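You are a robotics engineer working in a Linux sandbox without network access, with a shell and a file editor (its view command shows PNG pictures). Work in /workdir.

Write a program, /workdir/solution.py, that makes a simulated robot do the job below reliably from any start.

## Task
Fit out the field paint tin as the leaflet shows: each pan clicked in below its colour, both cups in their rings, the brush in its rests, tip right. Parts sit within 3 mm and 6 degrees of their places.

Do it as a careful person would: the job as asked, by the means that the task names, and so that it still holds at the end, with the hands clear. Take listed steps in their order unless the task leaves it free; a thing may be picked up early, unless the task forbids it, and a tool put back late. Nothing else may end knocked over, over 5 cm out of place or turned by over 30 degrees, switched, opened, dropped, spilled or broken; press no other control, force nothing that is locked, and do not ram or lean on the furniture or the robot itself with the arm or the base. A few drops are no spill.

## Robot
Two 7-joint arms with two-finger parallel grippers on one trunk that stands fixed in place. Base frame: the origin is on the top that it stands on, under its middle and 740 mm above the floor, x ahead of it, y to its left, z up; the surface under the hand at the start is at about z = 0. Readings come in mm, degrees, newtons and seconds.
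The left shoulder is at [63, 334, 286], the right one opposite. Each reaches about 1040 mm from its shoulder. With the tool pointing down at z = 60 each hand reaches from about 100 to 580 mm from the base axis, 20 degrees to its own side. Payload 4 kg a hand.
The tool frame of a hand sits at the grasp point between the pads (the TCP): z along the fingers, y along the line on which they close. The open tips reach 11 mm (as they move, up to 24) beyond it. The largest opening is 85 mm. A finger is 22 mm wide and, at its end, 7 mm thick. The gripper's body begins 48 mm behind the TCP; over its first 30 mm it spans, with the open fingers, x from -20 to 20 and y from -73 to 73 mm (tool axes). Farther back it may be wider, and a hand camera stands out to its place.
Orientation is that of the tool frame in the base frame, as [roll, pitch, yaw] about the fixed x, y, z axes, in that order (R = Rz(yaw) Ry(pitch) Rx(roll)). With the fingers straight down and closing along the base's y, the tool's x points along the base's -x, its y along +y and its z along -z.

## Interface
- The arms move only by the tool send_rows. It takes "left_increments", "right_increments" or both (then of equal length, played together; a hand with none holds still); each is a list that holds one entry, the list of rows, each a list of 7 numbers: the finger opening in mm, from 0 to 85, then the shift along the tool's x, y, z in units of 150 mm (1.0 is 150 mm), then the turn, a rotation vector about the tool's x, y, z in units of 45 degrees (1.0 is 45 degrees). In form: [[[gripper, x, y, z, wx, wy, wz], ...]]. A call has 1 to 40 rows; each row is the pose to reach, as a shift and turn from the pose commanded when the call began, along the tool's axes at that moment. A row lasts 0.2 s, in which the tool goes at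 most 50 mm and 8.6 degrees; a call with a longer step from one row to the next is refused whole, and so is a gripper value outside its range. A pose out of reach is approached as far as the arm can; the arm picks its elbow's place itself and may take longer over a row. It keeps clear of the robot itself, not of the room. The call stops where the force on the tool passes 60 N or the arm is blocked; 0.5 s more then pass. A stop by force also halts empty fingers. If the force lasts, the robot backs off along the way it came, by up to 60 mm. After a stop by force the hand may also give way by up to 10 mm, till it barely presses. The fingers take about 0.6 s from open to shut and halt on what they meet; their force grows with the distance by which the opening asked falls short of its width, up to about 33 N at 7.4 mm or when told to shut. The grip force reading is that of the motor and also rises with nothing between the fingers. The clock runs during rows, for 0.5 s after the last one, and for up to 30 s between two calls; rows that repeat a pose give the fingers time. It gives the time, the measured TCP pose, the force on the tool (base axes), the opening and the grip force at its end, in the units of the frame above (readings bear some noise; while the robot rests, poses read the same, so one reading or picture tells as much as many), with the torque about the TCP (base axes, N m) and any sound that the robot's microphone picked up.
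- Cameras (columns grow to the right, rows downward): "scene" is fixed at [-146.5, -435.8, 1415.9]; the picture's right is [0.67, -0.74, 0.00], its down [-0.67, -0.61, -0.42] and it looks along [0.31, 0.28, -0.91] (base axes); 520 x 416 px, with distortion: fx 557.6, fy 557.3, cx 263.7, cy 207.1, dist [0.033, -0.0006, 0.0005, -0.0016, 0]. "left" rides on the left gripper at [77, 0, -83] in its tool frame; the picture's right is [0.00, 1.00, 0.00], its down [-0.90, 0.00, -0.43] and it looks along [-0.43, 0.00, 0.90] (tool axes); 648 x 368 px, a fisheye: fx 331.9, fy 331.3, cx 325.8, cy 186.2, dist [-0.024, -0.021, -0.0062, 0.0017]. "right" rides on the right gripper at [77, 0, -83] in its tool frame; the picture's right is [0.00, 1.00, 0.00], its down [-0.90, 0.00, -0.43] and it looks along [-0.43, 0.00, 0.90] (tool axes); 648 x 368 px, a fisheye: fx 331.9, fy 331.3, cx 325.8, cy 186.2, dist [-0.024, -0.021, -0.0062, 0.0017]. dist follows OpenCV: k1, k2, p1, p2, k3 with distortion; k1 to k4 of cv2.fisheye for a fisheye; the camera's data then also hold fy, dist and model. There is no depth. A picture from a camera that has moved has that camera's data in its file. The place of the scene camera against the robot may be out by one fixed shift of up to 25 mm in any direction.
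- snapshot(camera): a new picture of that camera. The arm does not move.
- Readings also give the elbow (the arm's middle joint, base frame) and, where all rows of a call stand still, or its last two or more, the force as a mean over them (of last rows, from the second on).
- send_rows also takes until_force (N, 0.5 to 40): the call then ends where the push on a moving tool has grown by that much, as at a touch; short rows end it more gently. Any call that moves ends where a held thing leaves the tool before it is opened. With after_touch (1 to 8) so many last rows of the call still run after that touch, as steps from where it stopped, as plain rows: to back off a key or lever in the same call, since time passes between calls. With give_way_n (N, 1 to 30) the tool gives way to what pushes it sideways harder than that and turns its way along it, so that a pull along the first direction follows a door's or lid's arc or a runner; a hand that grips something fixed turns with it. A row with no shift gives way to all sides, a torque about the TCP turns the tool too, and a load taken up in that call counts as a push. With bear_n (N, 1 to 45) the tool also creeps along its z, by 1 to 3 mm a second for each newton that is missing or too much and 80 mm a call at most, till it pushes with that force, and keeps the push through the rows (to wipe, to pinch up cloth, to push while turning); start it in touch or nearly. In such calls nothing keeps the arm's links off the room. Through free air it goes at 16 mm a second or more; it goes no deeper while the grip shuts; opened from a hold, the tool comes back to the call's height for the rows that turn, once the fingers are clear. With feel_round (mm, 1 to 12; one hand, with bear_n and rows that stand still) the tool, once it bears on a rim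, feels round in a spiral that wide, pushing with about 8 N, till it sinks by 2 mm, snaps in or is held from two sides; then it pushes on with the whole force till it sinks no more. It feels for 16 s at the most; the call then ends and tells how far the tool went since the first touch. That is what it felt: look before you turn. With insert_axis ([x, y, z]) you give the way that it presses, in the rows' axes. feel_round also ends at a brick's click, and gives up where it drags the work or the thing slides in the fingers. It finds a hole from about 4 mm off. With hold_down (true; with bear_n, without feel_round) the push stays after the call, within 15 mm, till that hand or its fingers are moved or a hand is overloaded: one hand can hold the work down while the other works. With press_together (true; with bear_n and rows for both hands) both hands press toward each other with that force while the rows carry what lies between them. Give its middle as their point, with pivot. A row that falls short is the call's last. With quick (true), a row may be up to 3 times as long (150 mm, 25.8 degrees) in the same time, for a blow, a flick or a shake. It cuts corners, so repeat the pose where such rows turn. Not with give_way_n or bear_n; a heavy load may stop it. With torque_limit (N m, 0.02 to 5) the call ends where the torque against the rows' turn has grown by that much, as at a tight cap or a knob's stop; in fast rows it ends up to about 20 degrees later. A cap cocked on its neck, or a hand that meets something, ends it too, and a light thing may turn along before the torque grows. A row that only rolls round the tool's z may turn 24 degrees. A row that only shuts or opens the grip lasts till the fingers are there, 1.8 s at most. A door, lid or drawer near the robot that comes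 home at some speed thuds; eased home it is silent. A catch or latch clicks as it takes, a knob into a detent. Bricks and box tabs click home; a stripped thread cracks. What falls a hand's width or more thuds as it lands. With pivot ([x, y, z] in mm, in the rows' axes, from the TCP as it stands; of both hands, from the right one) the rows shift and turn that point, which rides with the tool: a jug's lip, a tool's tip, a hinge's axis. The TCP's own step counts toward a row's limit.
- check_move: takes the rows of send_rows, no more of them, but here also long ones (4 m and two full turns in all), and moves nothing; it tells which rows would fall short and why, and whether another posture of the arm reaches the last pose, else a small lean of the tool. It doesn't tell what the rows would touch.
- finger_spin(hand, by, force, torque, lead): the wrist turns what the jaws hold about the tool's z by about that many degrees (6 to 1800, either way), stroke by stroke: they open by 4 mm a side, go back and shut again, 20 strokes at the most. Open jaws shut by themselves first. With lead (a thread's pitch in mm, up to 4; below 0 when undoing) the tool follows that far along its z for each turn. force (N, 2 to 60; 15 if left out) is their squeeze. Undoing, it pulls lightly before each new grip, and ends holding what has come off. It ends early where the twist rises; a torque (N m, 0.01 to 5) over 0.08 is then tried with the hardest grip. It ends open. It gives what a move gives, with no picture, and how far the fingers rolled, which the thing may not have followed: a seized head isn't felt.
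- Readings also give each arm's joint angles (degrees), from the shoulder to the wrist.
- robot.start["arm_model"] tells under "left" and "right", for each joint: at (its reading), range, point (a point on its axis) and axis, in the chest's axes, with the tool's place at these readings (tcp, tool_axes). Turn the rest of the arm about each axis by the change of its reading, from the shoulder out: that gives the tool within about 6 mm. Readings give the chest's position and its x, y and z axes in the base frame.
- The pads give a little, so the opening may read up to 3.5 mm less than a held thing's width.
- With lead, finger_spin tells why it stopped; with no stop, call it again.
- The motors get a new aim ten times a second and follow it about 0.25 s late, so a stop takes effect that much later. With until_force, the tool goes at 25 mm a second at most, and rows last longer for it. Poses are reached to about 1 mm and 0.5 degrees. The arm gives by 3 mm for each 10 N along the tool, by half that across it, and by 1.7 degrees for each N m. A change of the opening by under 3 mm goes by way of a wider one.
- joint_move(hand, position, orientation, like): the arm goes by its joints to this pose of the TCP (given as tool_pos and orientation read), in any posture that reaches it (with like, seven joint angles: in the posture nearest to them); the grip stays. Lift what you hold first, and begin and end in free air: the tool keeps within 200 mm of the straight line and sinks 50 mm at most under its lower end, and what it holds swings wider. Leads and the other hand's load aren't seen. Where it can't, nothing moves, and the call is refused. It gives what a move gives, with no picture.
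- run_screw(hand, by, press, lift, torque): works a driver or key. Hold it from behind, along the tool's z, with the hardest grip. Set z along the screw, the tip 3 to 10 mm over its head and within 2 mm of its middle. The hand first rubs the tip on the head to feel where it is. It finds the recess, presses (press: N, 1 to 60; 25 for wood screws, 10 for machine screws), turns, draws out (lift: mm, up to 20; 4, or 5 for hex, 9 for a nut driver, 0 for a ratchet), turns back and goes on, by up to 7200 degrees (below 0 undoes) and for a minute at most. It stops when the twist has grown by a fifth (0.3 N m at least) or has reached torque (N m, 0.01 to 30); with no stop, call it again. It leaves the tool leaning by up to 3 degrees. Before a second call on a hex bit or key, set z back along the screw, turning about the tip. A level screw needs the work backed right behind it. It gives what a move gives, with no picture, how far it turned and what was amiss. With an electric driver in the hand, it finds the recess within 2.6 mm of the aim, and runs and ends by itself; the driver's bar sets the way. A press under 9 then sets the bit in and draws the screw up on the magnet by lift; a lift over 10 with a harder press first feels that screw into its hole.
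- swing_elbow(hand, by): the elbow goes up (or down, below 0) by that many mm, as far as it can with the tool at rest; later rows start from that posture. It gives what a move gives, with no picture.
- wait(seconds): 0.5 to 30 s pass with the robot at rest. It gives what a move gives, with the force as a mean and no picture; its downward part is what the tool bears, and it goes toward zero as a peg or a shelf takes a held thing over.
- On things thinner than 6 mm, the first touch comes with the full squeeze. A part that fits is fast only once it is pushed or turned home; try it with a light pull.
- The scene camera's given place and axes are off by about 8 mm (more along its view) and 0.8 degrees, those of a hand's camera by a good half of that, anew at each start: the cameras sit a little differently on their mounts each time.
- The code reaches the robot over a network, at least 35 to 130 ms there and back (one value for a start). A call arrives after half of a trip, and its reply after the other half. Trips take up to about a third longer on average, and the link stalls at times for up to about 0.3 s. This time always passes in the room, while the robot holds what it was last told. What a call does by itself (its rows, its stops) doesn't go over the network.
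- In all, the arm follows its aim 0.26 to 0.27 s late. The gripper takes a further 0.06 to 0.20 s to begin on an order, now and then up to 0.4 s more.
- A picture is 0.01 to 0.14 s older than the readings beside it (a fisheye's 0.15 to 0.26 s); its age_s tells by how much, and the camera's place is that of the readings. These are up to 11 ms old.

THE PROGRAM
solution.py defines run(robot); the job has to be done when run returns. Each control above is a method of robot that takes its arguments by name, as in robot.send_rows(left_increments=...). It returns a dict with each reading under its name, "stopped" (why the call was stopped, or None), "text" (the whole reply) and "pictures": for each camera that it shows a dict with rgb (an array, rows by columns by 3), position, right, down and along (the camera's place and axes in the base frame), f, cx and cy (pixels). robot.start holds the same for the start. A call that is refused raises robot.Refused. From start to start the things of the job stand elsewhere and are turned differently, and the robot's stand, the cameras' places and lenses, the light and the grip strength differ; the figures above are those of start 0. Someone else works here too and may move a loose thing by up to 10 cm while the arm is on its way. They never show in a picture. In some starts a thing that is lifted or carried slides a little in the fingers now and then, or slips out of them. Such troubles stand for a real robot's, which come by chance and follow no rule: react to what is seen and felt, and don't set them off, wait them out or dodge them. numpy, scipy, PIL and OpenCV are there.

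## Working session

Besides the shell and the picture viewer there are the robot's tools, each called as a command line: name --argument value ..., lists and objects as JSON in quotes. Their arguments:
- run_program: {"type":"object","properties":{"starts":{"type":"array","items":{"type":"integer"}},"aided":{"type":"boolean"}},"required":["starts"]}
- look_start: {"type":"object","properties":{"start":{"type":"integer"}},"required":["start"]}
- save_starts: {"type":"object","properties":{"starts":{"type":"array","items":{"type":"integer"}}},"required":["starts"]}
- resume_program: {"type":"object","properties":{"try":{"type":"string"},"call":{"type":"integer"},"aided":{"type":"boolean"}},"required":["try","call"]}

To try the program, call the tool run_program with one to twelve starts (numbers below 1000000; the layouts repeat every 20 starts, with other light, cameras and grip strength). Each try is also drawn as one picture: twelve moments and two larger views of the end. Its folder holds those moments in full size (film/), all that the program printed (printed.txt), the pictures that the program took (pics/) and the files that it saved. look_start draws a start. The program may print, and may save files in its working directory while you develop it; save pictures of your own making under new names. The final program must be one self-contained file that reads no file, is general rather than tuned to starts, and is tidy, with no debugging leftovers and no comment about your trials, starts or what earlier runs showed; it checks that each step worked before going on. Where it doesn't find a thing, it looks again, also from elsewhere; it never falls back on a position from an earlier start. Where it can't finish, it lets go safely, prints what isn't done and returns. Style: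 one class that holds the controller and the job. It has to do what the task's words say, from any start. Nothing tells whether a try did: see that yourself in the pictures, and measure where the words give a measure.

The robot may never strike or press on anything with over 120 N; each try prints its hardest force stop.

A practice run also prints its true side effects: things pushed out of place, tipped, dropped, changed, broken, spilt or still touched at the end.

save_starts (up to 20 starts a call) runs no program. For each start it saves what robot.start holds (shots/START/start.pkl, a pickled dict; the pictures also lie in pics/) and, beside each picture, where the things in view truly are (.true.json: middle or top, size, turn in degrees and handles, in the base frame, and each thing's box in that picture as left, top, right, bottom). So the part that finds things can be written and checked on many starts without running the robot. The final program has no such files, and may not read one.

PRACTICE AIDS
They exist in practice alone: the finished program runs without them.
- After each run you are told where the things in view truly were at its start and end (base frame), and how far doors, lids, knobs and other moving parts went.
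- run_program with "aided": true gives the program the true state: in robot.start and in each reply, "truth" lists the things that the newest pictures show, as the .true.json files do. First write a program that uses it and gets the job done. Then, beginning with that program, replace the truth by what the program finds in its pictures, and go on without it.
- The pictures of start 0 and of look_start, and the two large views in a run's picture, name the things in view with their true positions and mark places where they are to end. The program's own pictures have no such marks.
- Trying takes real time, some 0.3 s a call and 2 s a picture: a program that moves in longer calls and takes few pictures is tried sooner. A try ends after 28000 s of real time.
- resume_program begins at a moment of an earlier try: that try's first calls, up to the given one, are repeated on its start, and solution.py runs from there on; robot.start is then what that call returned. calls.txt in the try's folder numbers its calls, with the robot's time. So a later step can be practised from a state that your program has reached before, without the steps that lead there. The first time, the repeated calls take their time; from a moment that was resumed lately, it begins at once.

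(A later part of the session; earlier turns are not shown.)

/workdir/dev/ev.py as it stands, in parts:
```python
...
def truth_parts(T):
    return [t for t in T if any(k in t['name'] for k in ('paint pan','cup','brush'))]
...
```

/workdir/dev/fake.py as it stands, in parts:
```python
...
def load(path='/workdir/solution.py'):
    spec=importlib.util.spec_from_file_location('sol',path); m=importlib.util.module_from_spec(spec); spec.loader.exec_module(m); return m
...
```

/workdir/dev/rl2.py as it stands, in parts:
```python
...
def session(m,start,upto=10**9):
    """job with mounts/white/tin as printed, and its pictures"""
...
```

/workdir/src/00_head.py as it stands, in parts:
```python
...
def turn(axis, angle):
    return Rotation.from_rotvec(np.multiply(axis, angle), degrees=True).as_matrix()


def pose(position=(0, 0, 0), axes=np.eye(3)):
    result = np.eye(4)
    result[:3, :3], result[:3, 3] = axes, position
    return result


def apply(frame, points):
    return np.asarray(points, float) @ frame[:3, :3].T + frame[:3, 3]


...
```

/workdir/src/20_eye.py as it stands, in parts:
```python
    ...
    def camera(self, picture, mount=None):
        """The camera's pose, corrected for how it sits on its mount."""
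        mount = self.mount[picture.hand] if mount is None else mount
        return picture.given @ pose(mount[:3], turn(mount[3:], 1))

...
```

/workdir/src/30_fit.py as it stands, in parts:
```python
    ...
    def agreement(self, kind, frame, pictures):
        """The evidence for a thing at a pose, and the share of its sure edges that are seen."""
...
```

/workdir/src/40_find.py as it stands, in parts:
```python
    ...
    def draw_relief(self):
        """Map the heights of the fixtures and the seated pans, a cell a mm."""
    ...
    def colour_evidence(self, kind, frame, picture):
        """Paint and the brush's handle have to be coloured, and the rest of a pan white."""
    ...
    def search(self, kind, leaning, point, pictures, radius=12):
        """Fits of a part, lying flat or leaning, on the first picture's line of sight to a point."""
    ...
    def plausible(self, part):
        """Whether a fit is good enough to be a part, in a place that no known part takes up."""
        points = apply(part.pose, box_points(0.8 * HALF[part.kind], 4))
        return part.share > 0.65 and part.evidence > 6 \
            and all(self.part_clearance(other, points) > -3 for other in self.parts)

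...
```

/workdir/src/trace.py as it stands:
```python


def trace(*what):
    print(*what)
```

```bash
cd /workdir/dev; cat >> rl2.py <<'EOF'
def set_truth(m,j,T):
    """seat the pans/cups that truly sit in their places"""
    j.parts=[]
    for pl in j.places:
        pl.part=None; w=m.apply(j.tin,pl.point)
        for t in truth_parts(T):
            if pl.kind in t['name'].replace('paint','') and np.linalg.norm(t['centre']-w)<3:
                pl.part=m.Record(kind=pl.kind,pose=j.tin@m.pose(pl.point,m.turn(m.Z,-90))); j.parts.append(pl.part)
    j.draw_relief()
def triples(m,j,P,reach=(140,260)):
    i=0
    while i+3<=len(P):
        V=P[i:i+3]
        if all(p.opening>80 for p in V):
            C=[j.camera(p) for p in V]; A=sum(np.eye(3)-np.outer(c[:3,2],c[:3,2]) for c in C); b=sum((np.eye(3)-np.outer(c[:3,2],c[:3,2]))@c[:3,3] for c in C)
            x=np.linalg.lstsq(A,b,rcond=None)[0]
            if max(np.linalg.norm(np.cross(x-c[:3,3],c[:3,2])) for c in C)<6 and 0<x[2]<60 and V[0].time>100:
                yield x,V; i+=3; continue
        i+=1
EOF
cat > t_ghost.py <<'EOF'
from rl2 import *
m=load()
for run in sys.argv[2:]:
    j,P=session(m,'/workdir/runs/'+run,1100); n=0; done=[]
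    for x,V in triples(m,j,P):
        if any(np.linalg.norm(x-d)<8 for d in done): continue
        done.append(x)
        T=list({str(t['centre']):t for p in V for t in p.truth}.values()); set_truth(m,j,T)
        loose=[t for t in truth_parts(T) if not any(np.linalg.norm(t['centre']-q.pose[:3,3])<3 for q in j.parts)]
        near=[t for t in loose if np.linalg.norm((t['centre']-x)[:2])<70]
        if near: x=np.array(near[0]['centre'])
        for kind in sys.argv[1].split(','):
            fits=[f for l in (0,1) for f in j.search(kind,bool(l),x,V,radius=10) if j.plausible(m.Record(**dict(vars(f),share=1,evidence=99)))]
            if not fits: continue
            f=max(fits,key=lambda f:f.evidence)
            print(run[-3:],V[0].call,x.round(),'TRUE '+near[0]['name'][:9] if near else '-',kind,f.pose[:3,3].round(),f.pose[2,:3].round(1),'ev %.0f sh %.2f'%(f.evidence,f.share),[round(float(j.agreement(kind,f.pose,[p])[1]),2) for p in V],'col %.0f'%sum(j.colour_evidence(kind,f.pose,p) for p in V))
EOF
python t_ghost.py pan 009_start107 008_start112 009_start112; python t_ghost.py cup 009_start114
```

```text
107 102 [118.  72.  11.] TRUE teal pain pan [119.  72.  10.] [-1.  0. -0.] ev 48 sh 0.91 [0.9, 0.84, 0.9] col 5
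107 144 [ 270. -218.   29.] - pan [ 268. -213.   29.] [ 0.  0. -1.] ev 6 sh 0.49 [0.33, 0.31, 0.79] col 0
107 153 [ 101. -426.   11.] TRUE orange pa pan [ 102. -427.   11.] [-1. -0.  0.] ev 31 sh 0.92 [0.85, 0.87, 0.93] col 0
107 448 [ 356. -480.   25.] TRUE red paint pan [ 356. -480.   25.] [ 0. -0.  1.] ev 78 sh 0.94 [0.86, 0.96, 0.95] col 15
107 982 [ 373. -480.   25.] TRUE red paint pan [ 373. -480.   25.] [ 0. -0.  1.] ev 81 sh 0.95 [0.89, 0.96, 0.96] col 15
107 1027 [271. -66.  34.] - pan [270. -61.  29.] [-0. -0. -1.] ev 12 sh 0.58 [0.75, 0.22, 0.75] col 0
107 1084 [309. -82.  25.] - pan [314. -74.  40.] [-1.  0. -0.] ev 11 sh 0.59 [0.62, 0.69, 0.36] col -3
112 392 [317. 154.  25.] TRUE red paint pan [317. 154.  25.] [-0.  0.  1.] ev 78 sh 0.98 [0.97, 0.94, 0.97] col 15
112 694 [ 331. -149.   34.] TRUE purple pa pan [ 331. -149.   33.] [ 0. -0.  1.] ev 66 sh 0.84 [0.95, 0.69, 0.86] col 15
112 841 [ 398. -268.   23.] - pan [ 396. -265.   46.] [-0.8 -0.  -0.6] ev -20 sh 0.26 [0.19, 0.2, 0.38] col -3
112 1046 [397. -73.  37.] TRUE teal pain pan [397. -73.  36.] [-0.  0.  1.] ev 72 sh 0.89 [0.78, 0.89, 0.95] col 14
112 92 [ 311. -477.   25.] TRUE orange pa pan [ 312. -477.   25.] [-0. -0.  1.] ev 73 sh 0.91 [0.88, 0.97, 0.83] col 15
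114 380 [236. -34.  26.] - cup [247. -42.  54.] [-0.  1.  0.] ev 1 sh 0.50 [0.0, 0.0, 0.5] col 0
114 473 [ 234. -302.   27.] - cup [ 231. -292.   38.] [-0.  1. -0.] ev -2 sh 0.34 [0.0, 0.0, 0.34] col 0
114 588 [470. -27.  35.] TRUE water cup cup [472. -29.  28.] [-0.   0.7 -0.7] ev -0 sh 0.36 [0.36, 0.36, 0.32] col 0
114 693 [412. -73.  26.] - cup [406. -70.  38.] [-0.  1. -0.] ev 2 sh 0.43 [0.0, 0.43, 0.0] col 0
114 807 [251. -18.  29.] - cup [257. -19.  38.] [-0.  1. -0.] ev -0 sh 0.00 [0.0, 0.0, 0.0] col 0
```

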